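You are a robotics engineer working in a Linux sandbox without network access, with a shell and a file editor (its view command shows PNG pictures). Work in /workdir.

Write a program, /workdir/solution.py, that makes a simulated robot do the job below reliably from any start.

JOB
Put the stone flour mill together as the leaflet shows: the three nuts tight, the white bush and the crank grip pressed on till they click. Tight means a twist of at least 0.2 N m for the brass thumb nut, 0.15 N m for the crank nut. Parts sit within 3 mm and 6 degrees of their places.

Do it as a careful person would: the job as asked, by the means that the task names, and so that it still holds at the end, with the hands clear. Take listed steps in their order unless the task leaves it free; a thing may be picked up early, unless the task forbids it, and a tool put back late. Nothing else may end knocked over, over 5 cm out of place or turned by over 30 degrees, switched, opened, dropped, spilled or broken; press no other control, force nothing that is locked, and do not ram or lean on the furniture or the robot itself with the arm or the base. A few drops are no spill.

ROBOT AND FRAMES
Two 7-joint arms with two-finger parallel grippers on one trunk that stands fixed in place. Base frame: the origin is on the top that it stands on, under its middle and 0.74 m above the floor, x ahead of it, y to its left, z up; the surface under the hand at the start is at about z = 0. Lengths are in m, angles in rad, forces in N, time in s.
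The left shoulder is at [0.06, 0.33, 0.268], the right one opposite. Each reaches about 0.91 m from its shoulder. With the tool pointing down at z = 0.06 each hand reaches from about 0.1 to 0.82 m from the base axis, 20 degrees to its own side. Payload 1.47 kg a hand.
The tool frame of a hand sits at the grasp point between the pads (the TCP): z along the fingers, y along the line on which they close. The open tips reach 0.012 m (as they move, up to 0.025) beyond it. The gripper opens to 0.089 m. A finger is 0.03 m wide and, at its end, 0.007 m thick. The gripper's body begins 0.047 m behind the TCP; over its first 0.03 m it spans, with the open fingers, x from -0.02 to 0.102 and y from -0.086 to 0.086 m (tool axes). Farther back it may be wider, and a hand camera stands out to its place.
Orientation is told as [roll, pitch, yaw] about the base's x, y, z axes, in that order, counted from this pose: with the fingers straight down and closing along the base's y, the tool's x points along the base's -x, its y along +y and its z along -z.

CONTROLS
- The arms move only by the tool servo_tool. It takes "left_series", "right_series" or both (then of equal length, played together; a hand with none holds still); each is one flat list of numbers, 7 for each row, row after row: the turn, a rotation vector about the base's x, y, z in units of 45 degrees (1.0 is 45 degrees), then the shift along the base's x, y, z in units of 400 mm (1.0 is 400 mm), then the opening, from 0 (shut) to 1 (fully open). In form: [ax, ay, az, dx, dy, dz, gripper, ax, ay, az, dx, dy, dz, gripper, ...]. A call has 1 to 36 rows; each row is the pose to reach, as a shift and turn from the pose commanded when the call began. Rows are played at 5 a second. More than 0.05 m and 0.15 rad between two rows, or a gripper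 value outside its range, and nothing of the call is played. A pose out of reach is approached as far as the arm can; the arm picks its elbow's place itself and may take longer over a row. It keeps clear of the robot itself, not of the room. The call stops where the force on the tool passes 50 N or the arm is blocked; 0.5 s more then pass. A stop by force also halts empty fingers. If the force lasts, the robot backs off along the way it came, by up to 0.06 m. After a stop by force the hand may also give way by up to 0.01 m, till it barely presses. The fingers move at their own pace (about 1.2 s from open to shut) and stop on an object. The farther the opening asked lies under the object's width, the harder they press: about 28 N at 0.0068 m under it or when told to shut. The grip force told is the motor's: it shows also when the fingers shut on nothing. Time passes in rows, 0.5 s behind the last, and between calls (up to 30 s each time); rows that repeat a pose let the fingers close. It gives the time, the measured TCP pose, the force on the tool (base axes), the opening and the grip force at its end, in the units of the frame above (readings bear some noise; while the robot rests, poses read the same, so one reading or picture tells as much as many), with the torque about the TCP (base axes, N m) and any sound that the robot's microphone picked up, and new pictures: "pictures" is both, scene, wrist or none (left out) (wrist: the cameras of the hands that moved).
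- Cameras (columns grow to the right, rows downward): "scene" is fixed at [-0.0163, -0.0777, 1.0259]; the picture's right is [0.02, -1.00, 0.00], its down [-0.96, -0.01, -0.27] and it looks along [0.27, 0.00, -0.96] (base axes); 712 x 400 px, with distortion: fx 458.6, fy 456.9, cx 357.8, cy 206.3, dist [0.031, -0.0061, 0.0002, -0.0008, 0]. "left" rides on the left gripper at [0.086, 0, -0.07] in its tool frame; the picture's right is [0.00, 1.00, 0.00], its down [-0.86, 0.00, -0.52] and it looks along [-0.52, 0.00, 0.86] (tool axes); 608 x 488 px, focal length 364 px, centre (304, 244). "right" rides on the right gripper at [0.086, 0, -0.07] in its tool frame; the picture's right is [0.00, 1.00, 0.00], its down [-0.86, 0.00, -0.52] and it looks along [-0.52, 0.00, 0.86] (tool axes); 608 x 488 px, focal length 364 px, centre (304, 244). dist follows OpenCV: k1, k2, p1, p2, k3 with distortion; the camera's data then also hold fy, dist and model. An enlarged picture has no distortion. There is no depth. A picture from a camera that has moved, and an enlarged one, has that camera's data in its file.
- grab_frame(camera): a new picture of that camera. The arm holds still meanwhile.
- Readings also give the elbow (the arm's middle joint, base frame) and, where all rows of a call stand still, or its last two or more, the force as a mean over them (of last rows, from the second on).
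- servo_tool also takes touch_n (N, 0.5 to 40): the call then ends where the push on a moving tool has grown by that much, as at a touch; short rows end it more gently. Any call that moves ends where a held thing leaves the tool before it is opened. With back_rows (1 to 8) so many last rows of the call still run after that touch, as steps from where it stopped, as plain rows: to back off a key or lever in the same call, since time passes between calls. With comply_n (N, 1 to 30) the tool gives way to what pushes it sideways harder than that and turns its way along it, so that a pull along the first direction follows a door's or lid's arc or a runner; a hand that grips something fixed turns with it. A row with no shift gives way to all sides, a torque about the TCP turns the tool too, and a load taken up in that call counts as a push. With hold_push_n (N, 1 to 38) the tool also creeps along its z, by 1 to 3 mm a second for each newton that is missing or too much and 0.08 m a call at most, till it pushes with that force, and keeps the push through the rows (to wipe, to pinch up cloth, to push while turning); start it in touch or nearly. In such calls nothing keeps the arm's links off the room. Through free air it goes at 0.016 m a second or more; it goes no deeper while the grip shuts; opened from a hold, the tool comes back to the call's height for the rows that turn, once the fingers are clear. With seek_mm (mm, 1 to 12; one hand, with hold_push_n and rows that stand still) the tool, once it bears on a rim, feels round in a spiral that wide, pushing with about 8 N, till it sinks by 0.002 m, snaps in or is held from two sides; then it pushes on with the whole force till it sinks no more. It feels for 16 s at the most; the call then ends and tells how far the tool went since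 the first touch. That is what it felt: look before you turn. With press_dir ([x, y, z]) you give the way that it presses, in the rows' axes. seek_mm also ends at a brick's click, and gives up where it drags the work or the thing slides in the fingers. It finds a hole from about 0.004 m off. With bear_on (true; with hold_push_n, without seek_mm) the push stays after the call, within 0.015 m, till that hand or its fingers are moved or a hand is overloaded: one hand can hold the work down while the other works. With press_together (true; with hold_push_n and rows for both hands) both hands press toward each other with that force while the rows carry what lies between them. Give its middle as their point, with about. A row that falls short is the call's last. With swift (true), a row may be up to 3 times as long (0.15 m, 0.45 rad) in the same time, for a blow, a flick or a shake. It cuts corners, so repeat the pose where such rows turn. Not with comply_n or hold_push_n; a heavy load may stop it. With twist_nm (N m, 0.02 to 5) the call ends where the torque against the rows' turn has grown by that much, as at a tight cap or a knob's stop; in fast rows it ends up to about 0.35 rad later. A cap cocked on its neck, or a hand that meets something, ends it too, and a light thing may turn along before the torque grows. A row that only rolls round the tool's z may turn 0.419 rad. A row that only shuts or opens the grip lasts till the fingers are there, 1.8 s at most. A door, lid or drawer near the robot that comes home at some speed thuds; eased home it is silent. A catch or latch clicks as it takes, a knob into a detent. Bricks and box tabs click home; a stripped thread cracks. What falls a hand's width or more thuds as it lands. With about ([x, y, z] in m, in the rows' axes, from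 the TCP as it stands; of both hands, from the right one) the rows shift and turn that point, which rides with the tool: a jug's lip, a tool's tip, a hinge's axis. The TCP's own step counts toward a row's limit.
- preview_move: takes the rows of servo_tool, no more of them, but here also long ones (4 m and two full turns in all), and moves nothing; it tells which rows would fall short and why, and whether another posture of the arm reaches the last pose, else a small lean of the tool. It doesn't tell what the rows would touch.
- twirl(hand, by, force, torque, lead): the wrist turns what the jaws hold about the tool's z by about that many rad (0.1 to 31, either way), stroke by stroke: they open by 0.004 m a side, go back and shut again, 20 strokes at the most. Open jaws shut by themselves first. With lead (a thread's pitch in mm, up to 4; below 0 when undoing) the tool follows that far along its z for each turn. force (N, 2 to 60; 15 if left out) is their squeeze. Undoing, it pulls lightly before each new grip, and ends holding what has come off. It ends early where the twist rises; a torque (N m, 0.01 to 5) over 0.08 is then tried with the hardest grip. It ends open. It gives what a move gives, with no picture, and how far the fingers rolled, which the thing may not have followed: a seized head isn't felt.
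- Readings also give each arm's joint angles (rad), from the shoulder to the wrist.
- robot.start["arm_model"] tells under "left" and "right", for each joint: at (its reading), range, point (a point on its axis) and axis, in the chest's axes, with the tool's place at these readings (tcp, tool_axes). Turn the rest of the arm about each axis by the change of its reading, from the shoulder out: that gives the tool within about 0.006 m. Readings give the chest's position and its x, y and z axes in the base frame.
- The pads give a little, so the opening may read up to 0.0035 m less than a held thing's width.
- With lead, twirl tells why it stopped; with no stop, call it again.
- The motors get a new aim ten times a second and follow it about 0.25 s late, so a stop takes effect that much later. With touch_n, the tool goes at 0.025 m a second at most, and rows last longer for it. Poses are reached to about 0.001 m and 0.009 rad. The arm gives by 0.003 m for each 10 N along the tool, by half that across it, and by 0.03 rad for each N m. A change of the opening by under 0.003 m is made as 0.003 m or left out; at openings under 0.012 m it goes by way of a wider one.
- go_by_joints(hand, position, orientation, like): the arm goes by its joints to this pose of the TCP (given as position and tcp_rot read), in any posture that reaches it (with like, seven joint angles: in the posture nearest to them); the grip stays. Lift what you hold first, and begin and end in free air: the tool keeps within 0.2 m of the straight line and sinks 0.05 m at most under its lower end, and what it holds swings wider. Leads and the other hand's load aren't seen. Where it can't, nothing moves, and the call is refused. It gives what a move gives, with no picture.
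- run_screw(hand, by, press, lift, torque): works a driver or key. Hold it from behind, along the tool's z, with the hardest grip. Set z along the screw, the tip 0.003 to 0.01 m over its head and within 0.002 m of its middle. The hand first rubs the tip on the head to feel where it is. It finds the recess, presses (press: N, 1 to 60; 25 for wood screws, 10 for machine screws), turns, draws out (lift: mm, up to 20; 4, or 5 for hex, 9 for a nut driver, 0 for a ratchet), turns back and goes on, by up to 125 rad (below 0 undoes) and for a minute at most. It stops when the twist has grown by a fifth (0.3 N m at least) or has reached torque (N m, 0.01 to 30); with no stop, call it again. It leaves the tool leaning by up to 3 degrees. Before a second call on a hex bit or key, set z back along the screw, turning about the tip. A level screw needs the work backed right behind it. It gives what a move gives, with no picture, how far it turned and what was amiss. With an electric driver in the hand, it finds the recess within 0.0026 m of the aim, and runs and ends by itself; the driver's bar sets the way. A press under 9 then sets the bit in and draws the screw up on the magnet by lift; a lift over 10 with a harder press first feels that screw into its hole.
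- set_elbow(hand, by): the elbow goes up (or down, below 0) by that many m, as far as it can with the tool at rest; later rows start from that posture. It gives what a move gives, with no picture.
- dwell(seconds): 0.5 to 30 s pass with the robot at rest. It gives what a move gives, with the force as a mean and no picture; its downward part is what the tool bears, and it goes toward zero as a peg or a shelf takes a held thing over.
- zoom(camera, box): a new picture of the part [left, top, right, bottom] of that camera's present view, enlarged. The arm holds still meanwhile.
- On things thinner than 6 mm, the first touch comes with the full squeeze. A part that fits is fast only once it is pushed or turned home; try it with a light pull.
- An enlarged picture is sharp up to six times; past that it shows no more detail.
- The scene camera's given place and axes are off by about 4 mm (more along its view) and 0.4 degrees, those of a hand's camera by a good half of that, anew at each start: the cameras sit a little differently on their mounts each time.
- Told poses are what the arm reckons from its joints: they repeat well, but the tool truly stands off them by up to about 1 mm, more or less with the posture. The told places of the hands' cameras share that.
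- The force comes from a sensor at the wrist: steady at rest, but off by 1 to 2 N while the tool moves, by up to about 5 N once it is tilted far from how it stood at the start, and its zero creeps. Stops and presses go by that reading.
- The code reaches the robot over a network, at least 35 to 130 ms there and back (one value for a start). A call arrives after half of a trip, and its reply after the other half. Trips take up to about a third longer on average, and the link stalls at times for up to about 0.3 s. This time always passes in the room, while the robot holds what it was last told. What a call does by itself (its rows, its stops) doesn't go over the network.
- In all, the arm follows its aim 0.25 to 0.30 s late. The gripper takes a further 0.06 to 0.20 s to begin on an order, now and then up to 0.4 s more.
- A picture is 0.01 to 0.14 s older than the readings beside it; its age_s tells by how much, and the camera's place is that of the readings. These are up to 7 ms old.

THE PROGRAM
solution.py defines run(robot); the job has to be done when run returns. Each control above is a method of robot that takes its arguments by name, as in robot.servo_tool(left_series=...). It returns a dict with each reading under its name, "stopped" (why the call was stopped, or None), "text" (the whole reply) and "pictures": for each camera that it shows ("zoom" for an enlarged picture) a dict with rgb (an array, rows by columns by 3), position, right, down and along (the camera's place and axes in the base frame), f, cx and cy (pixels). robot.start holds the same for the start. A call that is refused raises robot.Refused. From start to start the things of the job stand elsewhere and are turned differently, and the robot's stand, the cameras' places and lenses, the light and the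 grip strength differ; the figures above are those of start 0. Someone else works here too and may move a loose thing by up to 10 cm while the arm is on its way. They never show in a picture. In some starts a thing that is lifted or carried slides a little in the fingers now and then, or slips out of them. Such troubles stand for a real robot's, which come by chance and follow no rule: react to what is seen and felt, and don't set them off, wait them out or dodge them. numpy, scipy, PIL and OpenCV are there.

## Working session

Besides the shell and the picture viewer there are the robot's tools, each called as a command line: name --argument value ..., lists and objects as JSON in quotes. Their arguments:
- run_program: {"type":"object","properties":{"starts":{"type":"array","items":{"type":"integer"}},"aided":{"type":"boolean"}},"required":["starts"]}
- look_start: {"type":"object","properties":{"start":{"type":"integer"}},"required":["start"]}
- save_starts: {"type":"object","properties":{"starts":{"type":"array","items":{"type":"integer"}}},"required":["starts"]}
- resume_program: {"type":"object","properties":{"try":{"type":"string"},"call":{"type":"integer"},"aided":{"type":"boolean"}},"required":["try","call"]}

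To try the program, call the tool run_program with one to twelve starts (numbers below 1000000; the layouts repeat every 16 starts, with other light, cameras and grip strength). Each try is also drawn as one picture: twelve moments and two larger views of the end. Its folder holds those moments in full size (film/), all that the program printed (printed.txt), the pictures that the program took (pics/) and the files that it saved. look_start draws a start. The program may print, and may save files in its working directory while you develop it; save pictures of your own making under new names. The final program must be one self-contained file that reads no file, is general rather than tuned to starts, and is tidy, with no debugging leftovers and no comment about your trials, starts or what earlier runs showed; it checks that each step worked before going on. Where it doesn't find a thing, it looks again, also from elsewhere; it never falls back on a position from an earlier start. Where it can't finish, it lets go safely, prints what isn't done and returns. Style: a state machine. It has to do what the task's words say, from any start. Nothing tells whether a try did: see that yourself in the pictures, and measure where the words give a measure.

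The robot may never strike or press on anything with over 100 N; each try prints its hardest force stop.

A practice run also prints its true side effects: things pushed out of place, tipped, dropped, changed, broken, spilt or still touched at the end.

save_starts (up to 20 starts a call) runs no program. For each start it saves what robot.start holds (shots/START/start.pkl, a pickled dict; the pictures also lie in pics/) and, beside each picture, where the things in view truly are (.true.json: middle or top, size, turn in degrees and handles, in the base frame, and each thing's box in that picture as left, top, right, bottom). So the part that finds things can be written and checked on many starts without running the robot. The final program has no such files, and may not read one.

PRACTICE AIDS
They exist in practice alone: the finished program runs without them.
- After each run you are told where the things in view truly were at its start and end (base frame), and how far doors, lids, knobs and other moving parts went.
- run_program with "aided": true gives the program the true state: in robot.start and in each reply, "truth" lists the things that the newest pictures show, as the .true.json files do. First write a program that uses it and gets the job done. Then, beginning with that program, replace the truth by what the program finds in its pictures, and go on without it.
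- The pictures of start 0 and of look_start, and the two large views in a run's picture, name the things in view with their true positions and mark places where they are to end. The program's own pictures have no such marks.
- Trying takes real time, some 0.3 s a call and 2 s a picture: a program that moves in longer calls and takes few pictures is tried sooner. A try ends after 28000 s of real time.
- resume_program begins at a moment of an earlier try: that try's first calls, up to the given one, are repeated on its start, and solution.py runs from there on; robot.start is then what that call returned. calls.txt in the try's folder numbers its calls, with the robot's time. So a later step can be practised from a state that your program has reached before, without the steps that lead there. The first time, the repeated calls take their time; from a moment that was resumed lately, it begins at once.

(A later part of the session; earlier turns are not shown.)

```bash
cd /workdir/work; cat src/e_room.py src/g_plan.py
```

```text
# ---------------------------------------------------------------- the room

def skin(box, gap):
    """Points on the faces of a box."""
    axes = [np.linspace(a, b, math.ceil((b - a) / gap) + 1) for a, b in zip(box.low, box.high)]
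    points = np.array(np.meshgrid(*axes)).reshape(3, -1).T
    return points[(np.isclose(points, box.low) | np.isclose(points, box.high)).any(axis=1)]


@functools.lru_cache(maxsize=None)
def hand_skin(millimetres):
    opening = millimetres * MM
    return np.vstack([skin(box, 8 * MM) for box in fingers(opening)]
                     + [skin(box, max(12 * MM, -0.2 * box.high[2])) for box in hand_body(opening)])


def hand_points(opening):
    """Points all over the fingers, the gripper, its camera and the wrist."""
    return hand_skin(round(min(max(opening, 0.0), OPEN) / MM))


def swept_points(opening):
    """The same for a hand that turns all the way round."""
    points = hand_points(opening)
    return np.vstack([points[i % 7::7] @ about_z(i * TURN / 16) for i in range(16)])


@functools.lru_cache(maxsize=None)
def part_points(kind):
    points = []
    for solid in kind.solids:
        if isinstance(solid, Lathe):
            points += [solid.at + level(arc(r, count=17), z) for r, z in solid.profile]
        elif isinstance(solid, Prism):
            points += [along(level(solid.loops[0], z), 6 * MM)[0] for z in (solid.low[2], solid.high[2])]
    return np.vstack(points)


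def column(x, y, top, radius=0.0, half=None, yaw=0.0):
    """An upright obstacle: a round one, or an oblong one of these half sizes."""
    return (x, y, math.cos(yaw), math.sin(yaw), *(half or (0.0, 0.0)), radius, top)


def columns_of(solids, pose):
    for solid in solids:
        middle, half = pose((solid.low + solid.high) / 2), (solid.high - solid.low) / 2
        top = middle[2] + np.abs(pose.R[2]) @ half
        if isinstance(solid, Lathe) and abs(pose.R[2, 2]) > 0.95:
            yield column(*middle[:2], top, half[0])
        elif not isinstance(solid, Wire):
            level_axis = np.abs(pose.R[2]).argmin()
            yaw = math.atan2(pose.R[1, level_axis], pose.R[0, level_axis])
            yield column(*middle[:2], top, half=tuple((np.abs(about_z(-yaw) @ pose.R) @ half)[:2]), yaw=yaw)


def gaps(points, columns):
    """For each point and column, how far the point is beside it and how far above it."""
    x, y, c, s, a, b, radius, top = np.asarray(columns, np.float32).T
    points = np.asarray(points, np.float32)
    dx, dy = points[:, :1] - x, points[:, 1:2] - y
    u, v = np.abs(c * dx + s * dy) - a, np.abs(c * dy - s * dx) - b
    beside = np.hypot(np.maximum(u, 0), np.maximum(v, 0)) + np.minimum(np.maximum(u, v), 0) - radius
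    return beside, points[:, 2:] - top


def clearance(points, columns, enough=0.04):
    """How near the points come to any column; below zero they are within one."""
    low, high = points.min(axis=0), points.max(axis=0)
    beside, above = gaps([(*(low + high)[:2] / 2, low[2])], columns)
    near = (beside[0] < apart(low, high) / 2 + enough) & (above[0] < enough)
    if not near.any():
        return enough
    columns = np.asarray(columns)[near]
    beside, above = gaps(points[points[:, 2] < columns[:, 7].max() + enough], columns)
    gap = np.hypot(np.maximum(beside, 0), np.maximum(above, 0)) + np.minimum(np.maximum(beside, above), 0)
    return min(float(gap.min()), enough)


TRUNK = [column(0, 0, 0.05, 0.058), column(-0.022, 0, 0.118, half=(0.1, 0.03)), column(-0.03, 0, 1.0, 0.045)]


def foot_of(arm):
    return column(*arm.shoulder[:2], 0.34, 0.066)


@dataclass(eq=False)
class Thing:
    """A part on the table, in a hand or, with its step, on the mill."""
    kind: Kind
    pose: Pose
    step: Step = None
    fast: bool = False

    @property
    def middle(self):
        return self.pose(self.kind.middle)

    @property
    def corners(self):
        return self.pose(self.kind.corners)

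    @property
    def top(self):
        return self.corners[:, 2].max()

    @property
    def columns(self):
        return list(columns_of(self.kind.solids, self.pose))


class Room:
    """What is known to stand within the arms' reach, the spots seen to be table,
    and the poses that an arm failed to get to."""

    def __init__(self, arms):
        self.arms = arms
        self.things, self.clutter, self.denied = [], [], []
        self.floor = np.zeros((0, 3))

    def other(self, arm):
        return self.arms[1 - self.arms.index(arm)]

    @property
    def mill(self):
        return [thing for thing in self.things if thing.step or thing.kind is BASE]

    @property
    def loose(self):
        return [thing for thing in self.things if not thing.step and thing.kind is not BASE]

    @property
    def base(self):
        return self.fitted(BASE)

    def fitted(self, kind):
        return next(thing for thing in self.mill if thing.kind is kind)

    def done(self, step):
        return next((thing for thing in self.things if thing.step is step), None)

    def seat(self, step, mate=None):
        """Where a step's part comes to rest, going by the part it ends on or by another mate."""
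        frame = self.fitted(mate or step.onto).pose
        return flat(*frame(step.at * (1, 1, 0))[:2], step.at[2] + step.proud, frame.yaw)

    def move_mill(self, pose):
        change = pose @ self.base.pose.inverse
        for thing in self.mill:
            thing.pose = change @ thing.pose

    def bodies(self, around):
        """The parts that may hide some of this one."""
        return [(thing.kind.solids, thing.pose) for thing in self.things
                if thing is not around and apart(thing.middle, around.middle) < 0.2]


class Space:
    """What one arm has to keep clear of, with the other arm parked or at a given pose."""

    def __init__(self, room, arm, without=(), other_tool=None):
        self.room, self.arm, other = room, arm, room.other(arm)
        tool, links = other.frames(other.posture(other_tool or other.parking)[0])
        columns = [*TRUNK, *room.clutter, foot_of(other), *columns_of(fingers(0.05) + hand_body(0.05), tool),
                   *(column(x, y, z + LINK_RADIUS, LINK_RADIUS) for x, y, z in links),
                   *(piece for thing in room.things if thing not in without for piece in thing.columns)]
        self.for_links, self.for_hand = np.array(columns), np.array(columns + [foot_of(arm)])

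    def gap(self, tool, links, points):
        return min(clearance(tool(points), self.for_hand), clearance(links, self.for_links, 0.1) - LINK_RADIUS)

    def comfort(self, tool):
        """How far the arm is from its limits at a pose: above zero it gets there, from one on with room to spare."""
        joints, reach = self.arm.posture(tool)
        wrist = tool((0.0, 0.0, -WRIST))
        if any(arm is self.arm and apart(pose.p, tool.p) < 0.02 and pose.angle_to(tool) < 0.3
               for arm, pose in self.room.denied):
            return -1.0
        return min((2.75 - max(abs(joints[4]), abs(joints[6]))) / 0.6, (joints[5] - 0.35) / 0.3, (reach - 0.008) / 0.04,
                   *((apart(wrist, arm.shoulder) - 0.185) / 0.04 for arm in self.room.arms))

    def ease(self, tool, points, rise=0.06):
        """Like comfort, for a hand that comes down to a pose and has to pass what stands there."""
        comfort = min(self.comfort(tool), self.comfort(tool.raised(rise)))
        if comfort < 0:
            return comfort
        links = self.arm.frames(self.arm.posture(tool)[0])[1]
        over_table = tool(points[points[:, 2] < -0.03])[:, 2].min()
        room = (min(self.gap(tool, links, points), over_table) - 3 * MM) / 0.012
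        return min(comfort, room, 1.0) + 0.04 * (min(comfort, 3) + min(room, 3)) * (room > 0)

    def passage(self, start, goal, points):
        """The stops of a clear swing between two postures, close enough to follow it; None if it isn't clear."""
        frames = self.arm.swing(start, goal)
        if any(self.gap(tool, links, points) < 0.018 or tool(points)[:, 2].min() < 0.02 for tool, links in frames):
            return None
        places = np.array([tool.p for tool, _ in frames])
        bulge = np.linalg.norm(places - np.linspace(places[0], places[-1], len(places)), axis=1).max()
        sag = min(places[0, 2], places[-1, 2]) - places[:, 2].min()
        legs = math.ceil(math.sqrt(max(bulge / 0.16, sag / 0.035, 1.0)))
        return [self.arm.frames(joints)[0] for joints in np.linspace(start, goal, legs + 1)[1:-1]]

    def route(self, goal, points):
        """The pose to rise to and the stops to swing through, on the lowest clear way to above a goal."""
        arm = self.arm
        drift = arm.joints - arm.posture(arm.tool)[0]
        for tucked, height in itertools.product((False, True), np.arange(0.06, 0.42, 0.02)):
            stops = [arm.within_reach(pose.raised(max(0.0, height - pose.p[2]))) for pose in (arm.aim, goal)]
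            postures = [arm.posture(stops[0])[0] + drift, arm.posture(stops[1])[0]]
            if tucked:
                halfway = arm.frames((postures[0] + postures[1]) / 2)[0]
                outward = unit((halfway.p - arm.shoulder) * (1, 1, 0))
                stops.insert(1, Pose((*(arm.shoulder + 0.33 * outward)[:2], height), halfway.R))
                postures.insert(1, arm.posture(stops[1])[0])
            swings = []
            for start, end, stop in zip(postures, postures[1:], stops[1:]):
                between = self.passage(start, end, points)
                if between is None:
                    break
                swings += [*between, stop]
            else:
                return stops[0], swings
        return None


# ---------------------------------------------------------------- planning

DRAWER_RUN = 0.086
STAND_OFF = 0.06


@dataclass
class Errand:
    """One trip with one part. The grasp is the tool's pose in the part's frame; the rest is how the part
    will lie when it is put on the table."""
    thing: Thing
    arm: Arm
    hold: Hold
    grasp: Pose
    rest: Pose
    ease: float
    merit: float
    goal: Pose = None
    step: Step = None

    def to(self, goal, ease, step=None):
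        wind = [self.arm.posture(pose @ self.grasp)[0][6] for pose in (self.thing.pose, goal)] if ease > 0 else (0, 0)
        return Errand(self.thing, self.arm, self.hold, self.grasp, self.rest, min(self.ease, ease),
                      self.merit + 0.3 * ease - 0.02 * abs(wind[1] - wind[0]), goal, step)

    @property
    def rank(self):
        return self.ease > 0, self.ease + self.merit

    def laden(self):
        return np.vstack([hand_points(self.hold.opening), self.grasp.inverse(part_points(self.thing.kind))])


def best(errands):
    return max(errands, key=lambda errand: errand.rank, default=None)


def feasible(errand):
    return errand is not None and errand.ease > 0


def grasp_pose(spot, hold, heading, pitch=0.0):
    """The tool with its tips at a spot; when it is pitched, with their lower corner there."""
    corner = np.sign(pitch) * np.array([10 * MM, 0.0, -0.5 * MM])
    return hand_pose(spot, heading, pitch) @ Pose(corner - (0.0, 0.0, tip_length(hold.width)))


def resting(kind, R):
    """A part in this attitude on the table, with its middle over the origin."""
    return Pose((*-(R @ kind.middle)[:2], -(part_points(kind) @ R[2]).min()), R)


def grasps(thing, any_way):
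    """The ways to take a part: the hold, the grasp, its pitch, and how the part will then be put down."""
    kind, axis, hold = thing.kind, thing.pose.R[:, 2], thing.kind.holds[0]
    upright = resting(kind, np.eye(3))
    if axis[2] > 0.9:
        for hold in kind.holds if any_way else [hold]:
            for heading, pitch in itertools.product(hold.headings, (0, 0.2, -0.2, 0.4, -0.4) if any_way else (0,)):
                yield hold, grasp_pose(hold.spot, hold, heading, pitch), pitch, upright
    elif any_way and axis[2] > -0.7:
        x, y, z = thing.pose((*hold.spot[:2], max(hold.spot[2], 0.65 * kind.height)))
        heading = math.atan2(axis[1], axis[0])
        for turn, pitch in ((0, 0.9), (0, 1.05), (math.pi, -0.6)):
            tool = grasp_pose((x, y, max(z - 10 * MM, MM)), hold, heading + turn, pitch)
            yield hold, thing.pose.inverse @ tool, 0.0, upright
    elif any_way:
        x, y, z = thing.pose((*hold.spot[:2], kind.height))
        for heading in hold.headings:
            tool = grasp_pose((x, y, z + MM), hold, thing.pose.yaw + heading, 0.9)
            on_side = turned(-math.pi / 2 * tool.R[:, 1]) @ thing.pose.R
            yield hold, thing.pose.inverse @ tool, 0.0, resting(kind, on_side)


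def spins(pose, period):
    return [pose.spun(angle) for angle in np.arange(0, TURN - 0.01, period or TURN / 24)]


def drawn_out(pose, by):
    return pose.shifted(-by * pose.R[:, 1])


class Planner:
    """Chooses hands, grasps and places so that every move is within reach and clear."""

    def __init__(self, room):
        self.room = room
        self.site = None
        self.busy = None

    def spaces(self, without):
        return {arm: Space(self.room, arm, without) for arm in self.room.arms}

    def picks(self, thing, spaces, any_way):
        picks = []
        for hold, grasp, pitch, rest in grasps(thing, any_way):
            tool, points = thing.pose @ grasp, hand_points(hold.opening)
            if any_way and clearance(tool(points[points[:, 2] < -0.035]), thing.columns) < 2 * MM:
                continue
            for arm, space in spaces.items():
                ease = space.ease(tool, points)
                merit = 0.3 * ease - abs(pitch) - 0.2 * thing.kind.holds.index(hold) + 0.15 * (arm is self.busy)
                picks.append(Errand(thing, arm, hold, grasp, rest, ease, merit))
        return sorted(picks, key=lambda pick: pick.rank, reverse=True)

    @staticmethod
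    def placing(space, pick, goal, step):
        """The ease of putting a part at its goal."""
        if step is None:
            return space.ease(goal @ pick.grasp, pick.laden)
        ease = space.ease(goal @ pick.grasp, hand_points(pick.hold.opening), max(step.entry - step.at[2], 0.03) + 0.02)
        if step.kind is DRAWER:
            ease = min(ease, space.ease(drawn_out(goal, DRAWER_RUN + 0.012) @ pick.grasp, pick.laden))
        return ease

    def direct(self, thing, goals, step, without=()):
        """The best single trip of a part to one of the goals."""
        spaces, known, errands = self.spaces((thing, *without)), {}, []
        picks = [pick for pick in self.picks(thing, spaces, step is None) if pick.ease > 0]
        for arm in self.room.arms:
            for pick, goal in itertools.product([pick for pick in picks if pick.arm is arm][:12], goals):
                tool = goal @ pick.grasp
                key = (arm, *np.round([*tool.p, *tool.R[:, 0]], 3))
                if key not in known:
                    known[key] = self.placing(spaces[arm], pick, goal, step)
                errands.append(pick.to(goal, known[key], step))
        return best(errands)

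    def blocker(self, errand):
        """The loose part that is most in the way of an errand."""
        points = [(errand.thing.pose @ errand.grasp)(hand_points(errand.hold.opening))]
        if errand.goal:
            runs = (0.0, DRAWER_RUN + 0.012) if errand.step and errand.step.kind is DRAWER else (0.0,)
            points += [(drawn_out(errand.goal, run) @ errand.grasp)(errand.laden) for run in runs]
        return min((thing for thing in self.room.loose if thing is not errand.thing),
                   key=lambda thing: min(clearance(some, thing.columns, 0.2) for some in points))

    def free_spots(self, thing):
        """Spots with room for a part and the fingers, off the base's site and the drawer's way; nearest first."""
        site, floor = self.site or self.room.base.pose, self.room.floor
        front = 0.05 if self.room.done(LEAFLET[1]) else 0.15
        columns = [*TRUNK, *self.room.clutter, *map(foot_of, self.room.arms),
                   column(*site((0, -front / 2, 0))[:2], 1, half=(0.085, 0.055 + front / 2), yaw=site.yaw),
                   *(piece for other in self.room.things if other is not thing for piece in other.columns)]
        spare = gaps(floor, columns)[0].min(axis=1) - apart(thing.kind.low, thing.kind.high) / 2.5
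        cost = sum(np.linalg.norm(floor - place * (1, 1, 0), axis=1) for place in (thing.middle, site.p))
        spots = []
        for i in np.argsort(cost - 4 * np.minimum(spare, 0.04)):
            if spare[i] > 0.016 and all(apart(floor[i], spot) > 0.035 for spot in spots):
                spots.append(floor[i])
        return spots

    def put_away(self, picks, spaces, suits=lambda errand: True):
        """A trip to the nearest free spot that suits, with one of these grasps."""
        for spot in self.free_spots(picks[0].thing)[:80]:
            errands = []
            for pick, turn in itertools.product(picks, np.arange(12) * TURN / 12):
                goal = flat(*spot, turn) @ pick.rest
                errands.append(pick.to(goal, self.placing(spaces[pick.arm], pick, goal, None)))
            for errand in sorted(errands, key=lambda errand: errand.rank, reverse=True)[:3]:
                if errand.ease >= min(0.5, picks[-1].ease) and suits(errand):
                    return errand
        return None

    def aside(self, thing, suits=lambda errand: True, waiting=()):
        """Moves a part to a free spot or, if it is hemmed in, its neighbour first."""
        spaces = self.spaces((thing,))
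        picks = [pick for pick in self.picks(thing, spaces, True) if pick.ease > 0]
        if picks:
            few = [pick for arm in spaces for pick in [pick for pick in picks if pick.arm is arm][:2]]
            return self.put_away(sorted(few, key=lambda pick: -pick.ease), spaces, suits)
        pick = best(self.picks(thing, self.spaces((thing, *self.room.loose)), True))
        if feasible(pick) and thing not in waiting:
            return self.aside(self.blocker(pick), waiting=(*waiting, thing))
        return None

    def toward(self, thing, goals, step):
        """The next trip that gets a part nearer to one of the goals."""
        errand = self.direct(thing, goals, step)
        if feasible(errand):
            return errand
        errand = self.direct(thing, goals, step, self.room.loose)
        if feasible(errand):
            return self.aside(self.blocker(errand))

        def suits(trip):
            then = self.direct(Thing(thing.kind, trip.goal), goals, step, (thing, *self.room.loose))
            return trip.rest.lean > 0.1 or (feasible(then) and then.ease > 0.2)

        return self.aside(thing, suits)

    def errand_for(self, step):
        room = self.room
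        if not room.done(LEAFLET[0]) and self.workable(room.base.pose) <= 0:
            if self.site is None or self.workable(self.site) <= 0:
                self.site = self.better_site()
            return self.site and self.toward(room.base, [self.site], None)
        self.site = None
        goals = spins(room.seat(step), step.period)
        if step.kind is CRANK:
            eases = [self.clamp(goal, CRANK.height, room.fitted(SHAFT))[0] for goal in goals]
            goals = [goal for goal, ease in zip(goals, eases) if ease >= min(0.8, max(eases))]
        things = sorted((thing for thing in room.loose if thing.kind is step.kind),
                        key=lambda thing: apart(thing.pose.p, goals[0].p))
        return next(filter(None, (self.toward(thing, goals, step) for thing in things)), None)

    def over(self, spot, hold, without, turn=0.0, arms=None, other_tool=None):
        """The ease, arm and pose with which a hand best works at a spot from above, free to turn by so much."""
        choices = []
        for arm in arms or self.room.arms:
            space = Space(self.room, arm, without, other_tool)
            tool = grasp_pose(spot, hold, 0.0)
            tool = tool.spun(-arm.sign * arm.posture(tool)[0][6] - turn / 2)
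            ease = space.ease(tool, swept_points(hold.opening))
            choices.append((ease * (1.1 if arm is self.busy else 1.0), arm, tool))
        return max(choices, key=lambda choice: choice[0])

    def clamp(self, crank, width, *without, nut=True):
        """The ease, arm and pose with which a level hand best closes over the crank's end and leaves room
        for the other hand at the nut; and that hand's pose."""
        centre, points, choices = crank((*np.multiply(PIN, MM), width / 2)), hand_points(width + 0.018), []
        for arm in self.room.arms:
            space = Space(self.room, arm, without)
            for slant, side in itertools.product(np.radians(range(-90, 91, 15)), (UP, -UP)):
                way = -about_z(crank.yaw + slant)[:, 0]
                tool = Pose(centre, np.column_stack([cross(side, way), side, way])).advanced(0.011 - tip_length(width))
                ease = min(space.ease(tool, points, 0.0), space.ease(tool.advanced(-STAND_OFF), points))
                choices.append((ease - 0.05 * abs(slant), arm, tool, None))
        choices.sort(key=lambda choice: -choice[0])
        if nut:
            hold, few = CRANK_NUT.holds[0], choices[:4]
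            spot = np.append(crank.p[:2], LEAFLET[-2].at[2]) + hold.spot
            partners = [self.over(spot, hold, without, 0.0, [self.room.other(arm)], tool) for _, arm, tool, _ in few]
            choices = [(min(choice[0], ease), *choice[1:3], tool) for choice, (ease, _, tool) in zip(few, partners)]
        return max(choices, key=lambda choice: choice[0])

    def workable(self, site):
        """The least ease of the steps that need the most room, with the base at a site and loose parts gone."""
        trial = Room(self.room.arms)
        trial.clutter, trial.things = self.room.clutter, [Thing(BASE, site)]
        planner = Planner(trial)
        spaces, eases = planner.spaces(()), []
        for step in LEAFLET:
            thing = Thing(step.kind, trial.seat(step, BASE))
            hold = step.kind.holds[0]
            if step.kind in (DRAWER, BRIDGE):
                eases.append(max(self.placing(space, Errand(thing, arm, hold, grasp, Pose(), 1, 0), thing.pose, step)
                                 for arm, space in spaces.items() for _, grasp, _, _ in grasps(thing, False)))
            elif step.kind is NUT:
                eases.append(planner.over(thing.pose(hold.spot), hold, ())[0])
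            elif step.kind is CRANK and min(eases) > 0:
                clamps = (planner.clamp(goal, CRANK.height)[0] for goal in spins(thing.pose, SIXTH))
                eases.append(next((ease for ease in clamps if ease > 0.3), -1.0))
        return min(eases)

    def better_site(self):
        """A workable site near the middle of the table, with few parts in the way."""
        room, sites = self.room, []
        outline = part_points(BASE) * (1.2, 1.3, 0)
        outline = np.vstack([outline, outline * (0.4, 1, 0) - (0, 0.11, 0)])[::4]
        fixed = TRUNK + room.clutter
        for spot in room.floor[np.linalg.norm(room.floor - (0.3, 0.0, 0.0), axis=1) < 0.12][::3]:
            for site in spins(flat(*spot), TURN / 12):
                if clearance(site(outline), fixed) > 0.01:
                    in_way = sum(clearance(site(outline), thing.columns) < 0.005 for thing in room.loose)
                    sites.append((in_way + 5 * apart(spot, (0.3, 0.0)), site))
        sites.sort(key=lambda pair: pair[0])
        return next((site for _, site in sites[:25] if self.workable(site) > 0.5), None)
```

```bash
cd /workdir/work; cat src/h_job.py src/z_run.py
```

```text
# ---------------------------------------------------------------- the state machine

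SEEN = 0.33
PATIENCE = 9


def hover_over(tool, thing):
    return tool.raised(max(0.03, thing.top + 0.055 - tool.p[2]))


class Job:
    """Each state is a method that does its work and returns the next state."""

    def __init__(self, robot):
        self.robot = robot
        self.arms = [Arm(robot, side) for side in SIDES]
        self.room = Room(self.arms)
        self.planner = Planner(self.room)
        self.step = self.errand = self.sought = self.first_sight = None
        self.setbacks = collections.Counter()
        self.finished = False

    def run(self, state=State.SURVEY):
        while state:
            try:
                state = getattr(self, state.name.lower())()
            except (Trouble, self.robot.Refused) as trouble:
                self.note_setback(f"could not {state.value}: {trouble}")
                state = {State.RECOVER: State.LEAVE, State.LEAVE: None}.get(state, State.RECOVER)

    def note_setback(self, text):
        print(f"{self.step.kind.name if self.step else 'mill'}: {text}")
        self.setbacks[self.step] += 1

    @property
    def worn_out(self):
        return self.setbacks[self.step] > PATIENCE

    # -- moving

    def travel(self, arm, goal):
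        """Takes a hand and its load to a pose in free air."""
        if np.linalg.norm(goal.p - arm.aim.p) < 0.045 and goal.angle_to(arm.aim) < 0.3:
            there = arm.move(goal, 0.02)
        else:
            points = hand_points(max(arm.width, arm.opening))
            if arm.load:
                points = np.vstack([points, arm.in_hand(part_points(arm.load.kind))])
            route = Space(self.room, arm, (arm.load,), self.room.other(arm).aim).route(goal, points)
            there = route and self.follow(arm, *route, goal)
        if not there:
            if not arm.reply["stopped"]:
                self.room.denied.append((arm, goal))
            raise Trouble(f"the {arm.side} hand did not get there")

    @staticmethod
    def follow(arm, rise, swings, goal):
        def reach(pose):
            return np.linalg.norm(pose.p - arm.aim.p) < 2 * MM or arm.move(pose)

        return reach(rise) and all(map(arm.swing_to, swings)) and reach(goal)

    def park(self, arm):
        if apart(arm.tool.p, arm.parking.p) > 0.02:
            self.travel(arm, arm.parking)

    def take_over(self, arm):
        self.park(self.room.other(arm))
        self.planner.busy = arm

    @staticmethod
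    def descend(arm, tool, opening):
        """Comes down to a pose with the jaws at an opening, ready to stop at a touch."""
        arm.opening = opening
        legs = [(tool.raised(0.02), 0.02), (tool, 5 * MM)]
        arm.play([arm.aim] + path(arm.aim, legs), touch_n=8)
        if np.linalg.norm(arm.tool.p - tool.p) > 2.5 * MM:
            raise Trouble("something is in the fingers' way")

    @staticmethod
    def let_go(arm, thing, opening):
        """Opens the jaws and rises to where the camera has the part in view."""
        arm.load, arm.opening = None, opening
        arm.play([arm.aim] + path(arm.aim, [(arm.aim.raised(0.01), 0.01), (hover_over(arm.aim, thing), 0.025)]))

    # -- looking

    def measure(self, arm, thing, search, view=None):
        """Fits a part that rests on something to a close picture."""
        turns = (0,)
        if thing.kind.period or 0.3 < thing.pose.lean < 2.8:
            turns = np.radians((-8, -4, 0, 4, 8) if search > 5 * MM else (-3, 0, 3))
        freedom = Freedom((search, search, 0), (5 * MM, 5 * MM, 0, 0, 0, 0.1 if len(turns) > 1 else 0),
                          [(0, 0, turn) for turn in turns])
        view = view or arm.close_view(thing.corners, search + 2 * MM)
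        return fit_model(thing.kind.solids, thing.pose, [view], freedom, self.room.bodies(thing))

    def sight(self, arm, thing, search):
        """Looks at a part, notes where it is, and tells whether it was there."""
        fit = self.measure(arm, thing, search)
        if fit.share < SEEN or fit.count < 40:
            return False
        if thing.kind is BASE:
            self.room.move_mill(fit.pose)
        else:
            thing.pose = fit.pose
        return True

    @staticmethod
    def measure_load(arm, view, guess, search=0.0):
        """Fits the held part, free to have slid and swung between the pads; the pose is in the tool's frame."""
        kind = arm.load.kind
        turns = [(0, turn, 0) for turn in (np.linspace(-0.3, 0.3, 7) if search else (0,))]
        freedom = Freedom((search, 0, search), (3 * MM, 0.5 * MM, 3 * MM, 0.003, 0.1, 0.05 if kind.period else 0),
                          turns, arm.tool.R)
        fit = fit_model(kind.solids, arm.tool @ guess, [view], freedom)
        return Fit(arm.tool.inverse @ fit.pose, fit.share, fit.count)

    def mind_load(self, arm):
        """Sees whether the held part still sits as it was taken, and notes it if it has slid."""
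        if arm.width < self.errand.hold.width - 3 * MM:
            raise Trouble("it is no longer held")
        first, kind = self.first_sight, arm.load.kind
        view = arm.close_view(arm.load.corners, 8 * MM)
        fit = self.measure_load(arm, view, first.pose)
        if fit.share < 0.85 * first.share:
            wide = self.measure_load(arm, view, first.pose, 8 * MM)
            fit = wide if wide.share > 1.15 * fit.share else fit
        if fit.share < 0.15:
            raise Trouble("it can't be made out in the fingers")
        if np.linalg.norm(fit.pose(kind.middle) - first.pose(kind.middle)) > MM or fit.pose.angle_to(first.pose) > 0.04:
            arm.in_hand = fit.pose @ first.pose.inverse @ arm.in_hand
            arm.load.pose, self.first_sight = arm.tool @ arm.in_hand, fit

    def lookout(self, arm, above, mate):
        """The pose next to this one from which the held part hides least of its mate."""
        space, choices = Space(self.room, arm), []
        for back, side in itertools.product((0, 0.015, 0.03, 0.045), (0, -0.025, 0.025)):
            tool = above.shifted(above.R @ (-back, side, 0))
            bodies = [(arm.load.kind.solids, tool @ arm.in_hand), *self.room.bodies(mate)]
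            if space.comfort(tool) > 0 or back == side == 0:
                count = len(contour(mate.kind.solids, mate.pose, arm.view_of(arm.lens, tool), 3 * MM, bodies)[0])
                choices.append(((count + 20) * (1 - 5 * math.hypot(back, side)), tool))
        return max(choices, key=lambda choice: choice[0])[1]

    def goal(self, mate):
        """The errand's goal on the mill as that has last been seen."""
        seat, period = self.room.seat(self.step, mate), self.step.period
        turn = wrap(self.errand.goal.yaw - seat.yaw)
        return seat.spun(turn - wrap(turn, period) if period else turn)

    # -- the states

    def choose(self):
        for self.step in LEAFLET:
            thing = self.room.done(self.step)
            if thing and (thing.fast or not self.step.fasten):
                continue
            if self.worn_out:
                return State.LEAVE
            if thing:
                return self.step.fasten
            self.errand = self.planner.errand_for(self.step)
            if not self.errand:
                self.note_setback("found no way to bring it")
                return State.SURVEY
            return State.LOCATE
        self.step = None
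        return State.LEAVE if self.worn_out else State.FINISH

    def locate(self):
        errand = self.errand
        arm, thing, before = errand.arm, errand.thing, errand.thing.pose
        self.take_over(arm)
        self.travel(arm, hover_over(thing.pose @ errand.grasp, thing))
        if not self.sight(arm, thing, 12 * MM):
            self.sought = thing
            return State.SEARCH
        moved = apart(before(thing.kind.middle), thing.middle) > 5 * MM or before.angle_to(thing.pose) > 0.1
        return State.CHOOSE if moved else State.GRASP

    def grasp(self):
        errand = self.errand
        arm, thing, hold = errand.arm, errand.thing, errand.hold
        self.descend(arm, thing.pose @ errand.grasp, hold.opening)
        arm.set_opening(0.0)
        if abs(arm.width - hold.width) > 2.5 * MM:
            raise Trouble(f"the jaws closed to {arm.width / MM:.0f} mm")
        view = arm.close_view(thing.corners, 8 * MM)
        fit = self.measure(arm, thing, 2 * MM, view)
        arm.load, arm.in_hand = thing, arm.tool.inverse @ (fit.pose if fit.share > SEEN else thing.pose)
        self.first_sight = self.measure_load(arm, view, arm.in_hand)
        if not arm.move(arm.aim.raised(0.035), 0.012):
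            raise Trouble("it did not come along")
        return State.ALIGN if errand.step else State.SET_DOWN

    def set_down(self):
        errand = self.errand
        arm, thing, goal = errand.arm, errand.thing, errand.goal
        self.travel(arm, goal.raised(0.03) @ arm.in_hand.inverse)
        if not self.worn_out:
            self.mind_load(arm)
        legs = [(goal.raised(0.01), 5 * MM), (goal.raised(-0.006), 1.2 * MM)]
        arm.play(path(arm.aim, [(pose @ arm.in_hand.inverse, step) for pose, step in legs]), touch_n=5)
        thing.pose = goal
        self.let_go(arm, thing, errand.hold.opening)
        if self.sight(arm, thing, 6 * MM) or self.worn_out:
            return State.CHOOSE
        self.sought = thing
        return State.SEARCH

    def align(self):
        room, step, arm = self.room, self.step, self.errand.arm
        goal = self.goal(step.over)
        if step.kind is DRAWER:
            self.travel(arm, drawn_out(goal, DRAWER_RUN + 0.01).raised(0.012) @ arm.in_hand.inverse)
        else:
            above = goal.raised(self.over_mill(goal) - goal.p[2]) @ arm.in_hand.inverse
            self.travel(arm, self.lookout(arm, above, room.fitted(step.over)))
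        self.mind_load(arm)
        if not self.sight(arm, room.base, 8 * MM):
            self.sought = room.base
            return State.SEARCH
        for mate in dict.fromkeys((step.onto, step.over)):
            if mate not in (BASE, RUNNER):
                self.sight(arm, room.fitted(mate), 4 * MM)
        return State.SLIDE if step.kind is DRAWER else State.INSERT

    def over_mill(self, goal):
        """The height at which the held part passes over all of the mill."""
        return max(thing.top for thing in self.room.mill) + 0.012

    def insert(self):
        step, arm = self.step, self.errand.arm
        start, end = self.goal(step.over), self.goal(step.onto)
        gentle = step.push < 8

        def tool(pose, height):
            return pose.raised(height - pose.p[2]) @ arm.in_hand.inverse

        def short():
            return arm.load.pose.p[2] - end.p[2]

        rest = end.p[2]
        legs = [(tool(start, self.over_mill(start)), 0.02), (tool(start, step.entry + 3 * MM), 5 * MM)]
        if step.entry > rest + 0.01:
            legs += [(tool(start, step.entry - 4 * MM), MM), (tool(end, rest + 5 * MM), 5 * MM)]
        last = (tool(end, rest + (0.5 * MM if step.kind is GRIP else -4 * MM)), MM)
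        arm.play(path(arm.aim, [*legs, last]), touch_n=step.push)
        if short() > 1.8 * MM and not gentle and self.setbacks[step]:
            arm.play([arm.aim] * 3, hold_push_n=9, seek_mm=3)
            arm.move(arm.aim.raised(-max(short(), 0) - 4 * MM), 2 * MM, touch_n=step.push)
        if short() <= 1.8 * MM:
            return State.CHECK
        self.note_setback(f"it stuck {short() / MM:.0f} mm over its seat")
        arm.move(arm.aim.raised(self.over_mill(start) - arm.load.pose.p[2]), 0.01)
        return State.ALIGN if self.setbacks[step] % 3 else State.RECOVER

    def slide(self):
        arm, end = self.errand.arm, self.goal(BASE)
        marks = ((DRAWER_RUN, 5 * MM), (0.068, 1.5 * MM), (0.004, 5 * MM), (-0.004, MM))
        legs = [(drawn_out(end, out) @ arm.in_hand.inverse, step) for out, step in marks]
        arm.play(path(arm.aim, legs), touch_n=self.step.push)
        short = (end.p - arm.load.pose.p) @ end.R[:, 1]
        if short <= 1.8 * MM:
            return State.CHECK
        self.note_setback(f"it stuck {short / MM:.0f} mm before its place")
        arm.move(arm.aim.shifted((short - DRAWER_RUN - 0.01) * end.R[:, 1]), 0.01)
        return State.ALIGN if self.setbacks[self.step] % 3 else State.RECOVER

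    def check(self):
        room, step, errand = self.room, self.step, self.errand
        arm, thing = errand.arm, errand.thing
        thing.pose = self.goal(step.onto)
        self.let_go(arm, thing, errand.hold.opening)
        seen = self.sight(arm, thing, 5 * MM)
        if seen and apart(thing.pose.p, room.seat(step).p) > 2.5 * MM:
            self.sight(arm, room.base, 8 * MM)
        if seen and apart(thing.pose.p, room.seat(step).p) < 3 * MM:
            thing.step = step
            print(f"{step.kind.name}: in place")
            return State.CHOOSE
        self.note_setback("it does not sit in its place")
        self.sought = thing
        return State.CHOOSE if seen else State.SEARCH

    def come_over(self, arm, thing, tool):
        """Takes a hand over a part on the mill, and returns its working pose as set right by a close look."""
        before = thing.pose.p
        self.travel(arm, hover_over(tool, thing))
        if not (self.sight(arm, self.room.base, 8 * MM) and self.sight(arm, thing, 5 * MM)):
            raise Trouble(f"the {thing.kind.name} is not where it was")
        return tool.shifted(thing.pose.p - before)

    def clamp_crank(self, width, nut):
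        """Closes a level hand over and under the crank's end; returns that arm and the other hand's pose."""
        crank = self.room.fitted(CRANK)
        own = [thing for thing in self.room.mill if thing.kind in (CRANK, GRIP, CRANK_NUT)]
        ease, arm, tool, partner = self.planner.clamp(crank.pose, width, *own, nut=nut)
        if ease <= 0:
            raise Trouble("no hand gets at the crank")
        self.take_over(arm)
        arm.set_opening(width + 0.018)
        self.travel(arm, tool.advanced(-STAND_OFF))
        if not arm.move(tool, 5 * MM, touch_n=8):
            raise Trouble("something is in the fingers' way")
        arm.set_opening(0.0)
        if abs(arm.width - width) > 3 * MM:
            raise Trouble(f"the jaws closed to {arm.width / MM:.0f} mm")
        return arm, partner

    @staticmethod
    def withdraw(arm):
        """Opens the jaws a little and backs away along the fingers."""
        arm.opening = min(arm.width + 0.018, OPEN)
        arm.play([arm.aim] + line(arm.aim, arm.aim.advanced(-STAND_OFF), 0.012))

    def tighten(self):
        step, nut, holder = self.step, self.room.done(self.step), None
        hold = nut.kind.holds[0]
        if nut.kind is CRANK_NUT:
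            holder, tool = self.clamp_crank(CRANK.height, True)
            arm = self.room.other(holder)
            tool = grasp_pose(nut.pose(hold.spot), hold, tool.yaw)
        else:
            _, arm, tool = self.planner.over(nut.pose(hold.spot), hold, (nut,))
            self.take_over(arm)
        tool = self.come_over(arm, nut, tool)
        self.descend(arm, tool, hold.opening)
        tight = False
        for _ in range(6):
            tight = arm.twirl(31, step.twist + 0.1)
            if arm.reply["stopped"]:
                break
            arm.move(Pose(arm.aim.p, tool.R))
        nut.pose = nut.pose.raised(step.at[2] - nut.pose.p[2])
        self.let_go(arm, nut, hold.opening)
        before = nut.pose
        down = self.sight(arm, nut, 5 * MM) and apart(nut.pose.p, before.p) < 2 * MM
        if holder:
            self.withdraw(holder)
        if not (tight and down):
            nut.pose = before.raised(step.proud / 2)
            raise Trouble("it did not come down tight")
        nut.fast = True
        print(f"{nut.kind.name}: tight")
        return State.CHOOSE

    def press(self):
        bush, astride = self.room.done(self.step), Hold(18, 0)
        _, arm, tool = self.planner.over(bush.pose((0, 0, BUSH.height)), astride, self.room.mill)
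        self.take_over(arm)
        tool = self.come_over(arm, bush, tool)
        self.descend(arm, tool.raised(4 * MM), astride.width)
        arm.move(tool.raised(-3 * MM), MM, touch_n=2)
        bush.fast = arm.lean(30)
        arm.move(hover_over(arm.aim, bush), 0.02)
        if not bush.fast:
            raise Trouble("it did not click")
        bush.pose = bush.pose.raised(-self.step.proud)
        print("bush: clicked home")
        return State.CHOOSE

    def squeeze(self):
        grip = self.room.done(self.step)
        width = grip.top - self.room.fitted(CRANK).pose.p[2]
        arm, _ = self.clamp_crank(width, False)
        grip.fast = arm.clicked
        self.withdraw(arm)
        if not grip.fast:
            raise Trouble("it did not click")
        print("crank grip: clicked home")
        return State.CHOOSE

    def finish(self):
        room = self.room
        nut, crank, hold = room.fitted(CRANK_NUT), room.fitted(CRANK), CRANK_NUT.holds[0]
        turn = wrap(room.base.pose.yaw - crank.pose.yaw)
        _, arm, tool = self.planner.over(nut.pose(hold.spot), hold, room.mill, turn)
        self.take_over(arm)
        tool = self.come_over(arm, nut, tool)
        self.sight(arm, crank, 6 * MM)
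        turn = turn + wrap(room.base.pose.yaw - crank.pose.yaw - turn)
        if abs(turn) > math.radians(1.5):
            self.descend(arm, tool, hold.opening)
            arm.set_opening(0.0)
            past = math.copysign(0.1, turn) if abs(turn) > 0.2 else 0.0
            arm.play([tool.spun(angle) for angle in np.linspace(0, turn + past, 3 + int(abs(turn) / 0.1))]
                     + [tool.spun(turn)], twist_nm=0.1)
            for thing in (crank, room.fitted(GRIP)):
                thing.pose = thing.pose.spun(wrap(arm.tool.yaw - tool.yaw), nut.pose.p)
            self.let_go(arm, nut, hold.opening)
            self.setbacks[None] += 3
            return State.CHOOSE
        self.finished = True
        return State.LEAVE

    def recover(self):
        for arm in self.arms:
            if arm.load and arm.width < self.errand.hold.width - 3 * MM:
                self.sought, arm.load = arm.load, None
                return State.SEARCH
            if arm.load:
                pick = Errand(arm.load, arm, self.errand.hold, arm.in_hand.inverse, self.errand.rest, 1.0, 0.0)
                self.errand = self.planner.put_away([pick], self.planner.spaces((arm.load,)))
                if not self.errand:
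                    raise Trouble("there is no free spot")
                return State.SET_DOWN
        for arm in sorted(self.arms, key=lambda arm: arm.tool.R[2, 2]):
            if arm.tool.p[2] < 0.3:
                self.withdraw(arm)
        return State.CHOOSE

    def leave(self):
        for arm in self.arms:
            self.park(arm)
        for step in LEAFLET:
            thing = self.room.done(step)
            if not thing:
                print(f"not done: the {step.kind.name} is not fitted")
            elif step.fasten and not thing.fast:
                print(f"not done: the {step.kind.name} is not made fast")
        return None


def run(robot):
    Job(robot).run()
```

```bash
cd /workdir/work; cat devlog.py run11.py dev.py ls.py; cat exp6.py; ls ../runs | tail -30
```

```text
# ---- development harness: overlays, call counting, checkpoints
import os, glob, pickle, time, sys
np.set_printoptions(precision=2, suppress=True, linewidth=200)
os.makedirs('fits', exist_ok=True); os.makedirs('states', exist_ok=True)
_dev = dict(n=0, calls=0, t=0.0, key=None)
def snap(view, tag, solids=None, pose=None, bodies=(), guess=None):
    im = view.rgb[:, :, ::-1].copy()
    if solids is not None:
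        step = max(0.7e-3, 4 * view.grain(pose.p))
        for u, v in contour(solids, pose, view, step, bodies)[1]:
            im[int(round(v)), int(round(u))] = im[int(round(v)), int(round(u)) - 1] = (0, 0, 255)
    _dev['n'] += 1
    name = '%03d_%s' % (_dev['n'], tag.replace(' ', '_'))
    cv2.putText(im, name, (4, 18), 0, 0.6, (0, 255, 255), 2)
    cv2.imwrite('fits/%s.jpg' % name, im, [cv2.IMWRITE_JPEG_QUALITY, 93])
_fit_model = fit_model
def fit_model(solids, pose, views, freedom, bodies=(), pivot=None):
    fit = _fit_model(solids, pose, views, freedom, bodies, pivot)
    kinds = [k for k in globals().values() if isinstance(k, Kind) and any(s in k.solids for s in solids)]
    if kinds and _dev.get('snaps', True):
        snap(views[0], kinds[0].name, solids, fit.pose, bodies)
        m = kinds[0].middle
        print('    fit %03d %-12s d %s turn %s share %.2f n %d' % (_dev['n'], kinds[0].name, (fit.pose(m) - pose(m)) @ freedom.axes / MM, np.degrees(turn_of(fit.pose.R @ pose.R.T) @ freedom.axes).round(1), fit.share, fit.count))
    return fit
class Counted:
    def __init__(self, robot):
        self._robot, self.start, self.Refused = robot, robot.start, robot.Refused
    def __getattr__(self, name):
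        def call(**kw):
            _dev['calls'] += 1
            try:
                reply = getattr(self._robot, name)(**kw)
            except self.Refused as e:
                _dev['calls'] -= 1
                print('REFUSED', name, np.array(kw.get('position', 0)), str(e)[:300]); raise
            odd = {k: v for k, v in reply.items() if k not in ('text', 'pictures', 'stopped', 't', 'chest position', 'chest axes') and 'joints allow' not in k and 'times; it has' not in k and 'mean force' not in k and 'touch' not in k and 'as much as was asked' not in str(v)
                   and k.split('_', 1)[-1] not in ('position', 'tcp_rot', 'wrist_force', 'moment', 'gripper_width', 'gripper_force', 'joint angles', 'elbow')}
            if odd and name not in ('zoom', 'preview_move', 'grab_frame'): print('    !! call', _dev['calls'], name, str(odd)[:330])
            if 't' in reply and 'left_position' in reply:
                _dev['t'], _dev['key'] = reply['t'], _key(reply)
            return reply
        return call
def _key(reply):
    return '%.2f_%.3f' % (reply['t'], sum(reply['left_joint angles']) + 2 * sum(reply['right_joint angles']))
class _Saver(pickle.Pickler):
    def persistent_id(self, obj):
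        if isinstance(obj, Counted): return 'robot'
        if isinstance(obj, Step) and obj in LEAFLET: return 'step:%d' % LEAFLET.index(obj)
        if isinstance(obj, Kind) or (isinstance(obj, type) and obj.__module__ == Pose.__module__):
            for name, value in globals().items():
                if value is obj: return 'global:' + name
class _Loader(pickle.Unpickler):
    def persistent_load(self, key):
        if key == 'robot': return self.robot
        return LEAFLET[int(key[5:])] if key.startswith('step:') else globals()[key[7:]]
def checkpoint(job, tag=''):
    if _dev['key']:
        with open('states/%s.pkl' % _dev['key'], 'wb') as f: _Saver(f).dump((job, _dev['calls'], _dev['n']))
        print('[call %d t %.0f] %s' % (_dev['calls'], _dev['t'], tag))
def restored(robot):
    if robot.start.get('t', 0) > 0:
        paths = sorted(glob.glob('/workdir/runs/*/states/*.pkl'), reverse=True)
        here = np.array(_key(robot.start).split('_'), float)
        path = min(paths, key=lambda p: round(np.abs(np.array(os.path.basename(p)[:-4].split('_'), float) - here) @ (1, 20), 1))
        print('here', here)
        with open(path, 'rb') as f:
            loader = _Loader(f); loader.robot = robot
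            job, _dev['calls'], _dev['n'] = loader.load()
        print('restored', path)
        return job

def _trace(name):
    method = getattr(Job, name)
    def traced(self):
        if name in ('choose',): checkpoint(self)
        t0 = time.process_time()
        print('%s  [call %d t %.0f]' % (name.upper(), _dev['calls'], _dev['t']), flush=True)
        try:
            nxt = method(self)
        finally:
            dt = time.process_time() - t0
            if dt > 1.5: print('    cpu %.1f' % dt)
        e = self.errand
        if name == 'choose' and nxt is State.LOCATE:
            tool = e.thing.pose @ e.grasp
            print('  errand', e.thing.kind.name, e.arm.side, 'from', e.thing.middle / MM, 'to', 'SEAT' if e.step else e.goal.p / MM, 'ease %.2f' % e.ease, 'w %.1f' % (e.hold.width / MM),
                  'lean %.2f' % (math.pi - tool.lean), 'q7 %.1f %.1f' % (e.arm.posture(tool)[0][6], e.arm.posture(e.goal @ e.grasp)[0][6]))
        if name == 'grasp': print('    width %.1f' % (e.arm.width / MM), 'F', e.arm.force, 'grip', e.arm.reply[e.arm.side + '_gripper_force'], 'off', (e.arm.in_hand.p - e.grasp.inverse.p) / MM)
        if name in ('insert', 'slide') and e.arm.load: print('    at', (self.room.base.pose.inverse @ e.arm.load.pose).p / MM, 'seat', self.step.at / MM, 'F', e.arm.force)
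        return nxt
    setattr(Job, name, traced)
for _s in State:
    if hasattr(Job, _s.name.lower()): _trace(_s.name.lower())
_twirl, _servo, _clamp = Arm.twirl, Arm.servo, Job.clamp_crank
def _traced_twirl(self, *a):
    r = _twirl(self, *a); print('    twirl z %.1f q7 %.2f' % (self.tool.p[2] / MM, self.joints[6]), 'F', self.force); return r
def _traced_servo(self, rows, **o):
    _servo(self, rows, **o)
    if sys._getframe(1).f_code.co_name == 'lean': print('    lean', self.tool.p / MM, 'F', self.force)
    elif self.reply['stopped'] is None and (np.linalg.norm(self.tool.p - rows[-1].p) > 4 * MM or self.tool.angle_to(rows[-1]) > 0.04): print('    !! short', self.side, (self.tool.p - rows[-1].p) / MM, rows[-1].p, 'angle %.2f' % self.tool.angle_to(rows[-1]), self.joints)
def _traced_clamp(self, *a):
    r = _clamp(self, *a); arm = r[0]
    print('    clamp', arm.side, 'w %.1f' % (arm.width / MM), 'F', arm.force, 'grip', arm.reply[arm.side + '_gripper_force'], 'joints', arm.joints)
    snap(arm.view_of(arm.picture()), 'clamp'); return r
Arm.twirl, Arm.servo, Job.clamp_crank = _traced_twirl, _traced_servo, _traced_clamp
def run(robot):
    robot = Counted(robot)
    job = restored(robot)
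    job.run(State.CHOOSE) if job else Job(robot).run()
def run(robot):
    robot = Counted(robot)
    old = restored(robot)
    first = pickle.load(open('/workdir/shots/0/start.pkl', 'rb'))
    robot.start = {**first, **robot.start, 'pictures': first['pictures']}
    job = Job(robot); room = job.room
    for a, b in zip(job.arms, old.arms):
        a.mount, a.lens, a.opening = b.mount, b.lens, b.opening
    room.things = [Thing(t.kind, t.pose, t.step, True if t.step else False) for t in old.room.things]
    room.clutter = [c for c in old.room.fixed[5:] if apart(c, (0.30, 0.26)) > 0.01]
    room.floor = np.array([(x, y, 0) for x in np.arange(0.1, 0.52, 0.015) for y in np.arange(-0.4, 0.4, 0.015)])
    for step in LEAFLET[:11]:
        if not room.done(step): room.things.append(Thing(step.kind, room.seat(step).raised(-0.06 if step.kind is NUT else 0), step, True))
    room.things.append(Thing(GRIP, flat(0.301, 0.268, 0, math.pi / 2) @ resting(GRIP, turned((0, math.pi / 2 - 0.048, 0)))))
    job.run(State.CHOOSE)
import glob, pickle, json, os, time
_src = os.path.join(os.path.dirname(os.path.abspath(__file__)), 'src')
for _f in sorted(glob.glob(_src + '/*.py')):
    exec(compile(open(_f).read(), _f, 'exec'))
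np.set_printoptions(precision=3, suppress=True, linewidth=170)
def load(f): return pickle.load(open(f, 'rb'))
def start(s): return load(f'/workdir/shots/{s}/start.pkl')
def tool_of(r, side): return Pose(r[side + '_position'], Rotation.from_euler('xyz', r[side + '_tcp_rot']).as_matrix() @ np.diag([-1., 1, -1]))
def draw(view, solids, pose, bodies=(), im=None, colour=(0, 0, 255), step=0.7e-3, up=1, gamma=1.0):
    if im is None:
        im = view.rgb[:, :, ::-1].copy()
        if gamma != 1: im = (255 * (im / 255.) ** gamma).astype(np.uint8)
        im = cv2.resize(im, None, fx=up, fy=up, interpolation=cv2.INTER_CUBIC)
    for u, v in (contour(solids, pose, view, step, bodies)[1] + 0.5) * up - 0.5:
        im[int(round(v)), int(round(u))] = colour
        if up > 1: im[int(round(v)), int(round(u)) - 1] = colour
    return im
def sheet(ims, cols, fn='/workdir/work/m.png', size=None):
    size = size or ims[0].shape[1::-1]
    ims = [cv2.resize(i, size, interpolation=cv2.INTER_AREA) for i in ims]
    ims += [np.zeros_like(ims[0])] * (-len(ims) % cols)
    cv2.imwrite(fn, np.vstack([np.hstack(ims[i:i + cols]) for i in range(0, len(ims), cols)]))
def pic_view(path):
    j = json.load(open(path + '.json')); j['rgb'] = cv2.imread(path + '.png')[:, :, ::-1]
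    return told_view(j)
def told_view(j):
    R = np.array([j['right'], j['down'], j['along']], float).T
    u, _, vt = np.linalg.svd(R)
    return View(j, Pose(j['position'], u @ vt))
#!/usr/bin/env python3
"""ls.py RUN first last [cols] -> sheet of fit overlays"""
import sys, glob
from dev import *
run = sorted(glob.glob('/workdir/runs/%s*' % sys.argv[1]))[-1]
files = sorted(glob.glob(run + '/fits/*.jpg'))
sel = []
for a in sys.argv[2].split(','):
    if a[0].isdigit():
        lo, hi = (a.split('-') * 2)[:2]
        sel += [f for f in files if int(lo) <= int(os.path.basename(f)[:3]) <= int(hi)]
    else:
        sel += [f for f in files if a in os.path.basename(f)]
cols = int(sys.argv[3]) if len(sys.argv) > 3 else 4
w = int(sys.argv[4]) if len(sys.argv) > 4 else 456
sheet([cv2.imread(f) for f in sel], cols, size=(w, w * 488 // 608))
print(len(sel), 'of', len(files))
import pickle
np.set_printoptions(precision=3, suppress=True, linewidth=170)
def shot(arm, pic=None):
    return dict(pic or arm.picture(), side=arm.side, tool=(arm.tool.p, arm.tool.R), w=arm.width)
def run(robot):
    L, R = arms = [Arm(robot, side) for side in SIDES]
    out = [shot(a) for a in arms] + [dict(robot.start['pictures']['scene'], side='scene')]
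    play_together({a: line(a.aim, hand_pose((min(a.aim.p[0], 0.42), a.aim.p[1], 0.36), a.aim.yaw)) for a in arms})
    stops = [(0.24, 0.0), (0.45, 0.10), (0.24, 0.22), (0.45, 0.34), (0.32, 0.48)]
    def station(a, x, y): return hand_pose((x, a.sign * (y + 0.10), 0.33), a.sign * math.pi / 2, 0.35)
    plan = {L: [station(L, x, y) for x, y in stops], R: [station(R, x, y + 0.08) for x, y in stops[::-1]]}
    for a in (R, L):
        a.straighten(plan[a][0])
    out += [shot(a) for a in arms]
    for i in range(1, 5):
        ok = play_together({a: a.crossing(a.aim, plan[a][i], a.present_wind()) for a in arms}, look=True)
        if not ok: print(L.reply["text"])
        out += [shot(a) for a in arms]
    pickle.dump(out, open('survey.pkl', 'wb'))
009_start3
009_start6
010_start0
010_start1
010_start2
010_start3
010_start4
010_start5
010_start6
010_start7
011_start10
011_start11
011_start12
011_start13
011_start14
011_start15
011_start8
011_start9
012_start14
013_start0
014_start0
015_start0
016_start0
017_start0
018_start0
019_start0
020_start0
021_start0
022_start0
023_start0
```

```bash
cd /workdir/runs; for r in 010_start0 010_start7 011_start8 011_start15 012_start14 013_start0 018_start0 019_start0 020_start0 021_start0 022_start0 023_start0; do echo $r $(ls $r/pics | head -1) $(stat -c %y $r/pics/$(ls $r/pics | head -1) | cut -c12-19) $(stat -c %y $r/printed.txt | cut -c12-19) $(tail -1 $r/calls.txt | cut -c1-80); done; ls 010_start0; cat 023_start0/calls.txt | tail -90 | cut -c1-150 | awk 'NR%3==0'
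```

```text
010_start0 000_left.json 00:00:00 13:52:23 9 16.6 s servo_tool
010_start7 000_left.json 00:00:00 13:52:53 9 16.9 s servo_tool
011_start8 000_left.json 00:00:00 13:54:18 50 72.9 s servo_tool
011_start15 000_left.json 00:00:00 13:56:12 48 74.1 s servo_tool
012_start14 14:00:56 34 82.0 s go_by_joints
013_start0 000_left.json 00:00:00 14:24:19 44 57.8 s servo_tool
018_start0 054_zoom.json 00:00:00 14:43:02 202 281.2 s zoom
019_start0 238_zoom.json 00:00:00 14:57:06 227 466.0 s zoom
020_start0 239_zoom.json 00:00:00 15:08:07 341 473.2 s go_by_joints
021_start0 000_left.json 00:00:00 15:16:01 97 120.6 s zoom
022_start0 386_zoom.json 00:00:00 15:32:22 366 546.0 s zoom
023_start0 387_zoom.json 00:00:00 16:25:55 431 793.7 s servo_tool
calls.txt
film
film.png
pics
printed.txt
solution.py
survey.pkl
344 476.6 s zoom
347 481.0 s zoom
350 486.5 s go_by_joints
353 487.4 s zoom
356 493.7 s servo_tool
359 498.6 s go_by_joints
362 506.0 s servo_tool
365 510.1 s go_by_joints
368 513.1 s zoom
371 571.6 s servo_tool
374 576.2 s servo_tool
377 582.6 s servo_tool
380 586.1 s go_by_joints
383 589.1 s zoom
386 656.5 s servo_tool
389 662.0 s servo_tool
392 666.0 s go_by_joints
395 671.9 s servo_tool
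398 677.1 s go_by_joints
401 680.8 s servo_tool
404 734.1 s zoom
407 741.2 s servo_tool
410 747.6 s go_by_joints
413 753.0 s servo_tool
416 757.5 s go_by_joints
419 761.8 s servo_tool
422 776.2 s zoom
425 783.1 s servo_tool
428 788.4 s servo_tool
431 793.7 s servo_toolls: cannot access '012_start14/pics': No such file or directory
ls: cannot access '012_start14/pics': No such file or directory
stat: cannot statx '012_start14/pics/': No such file or directory
```

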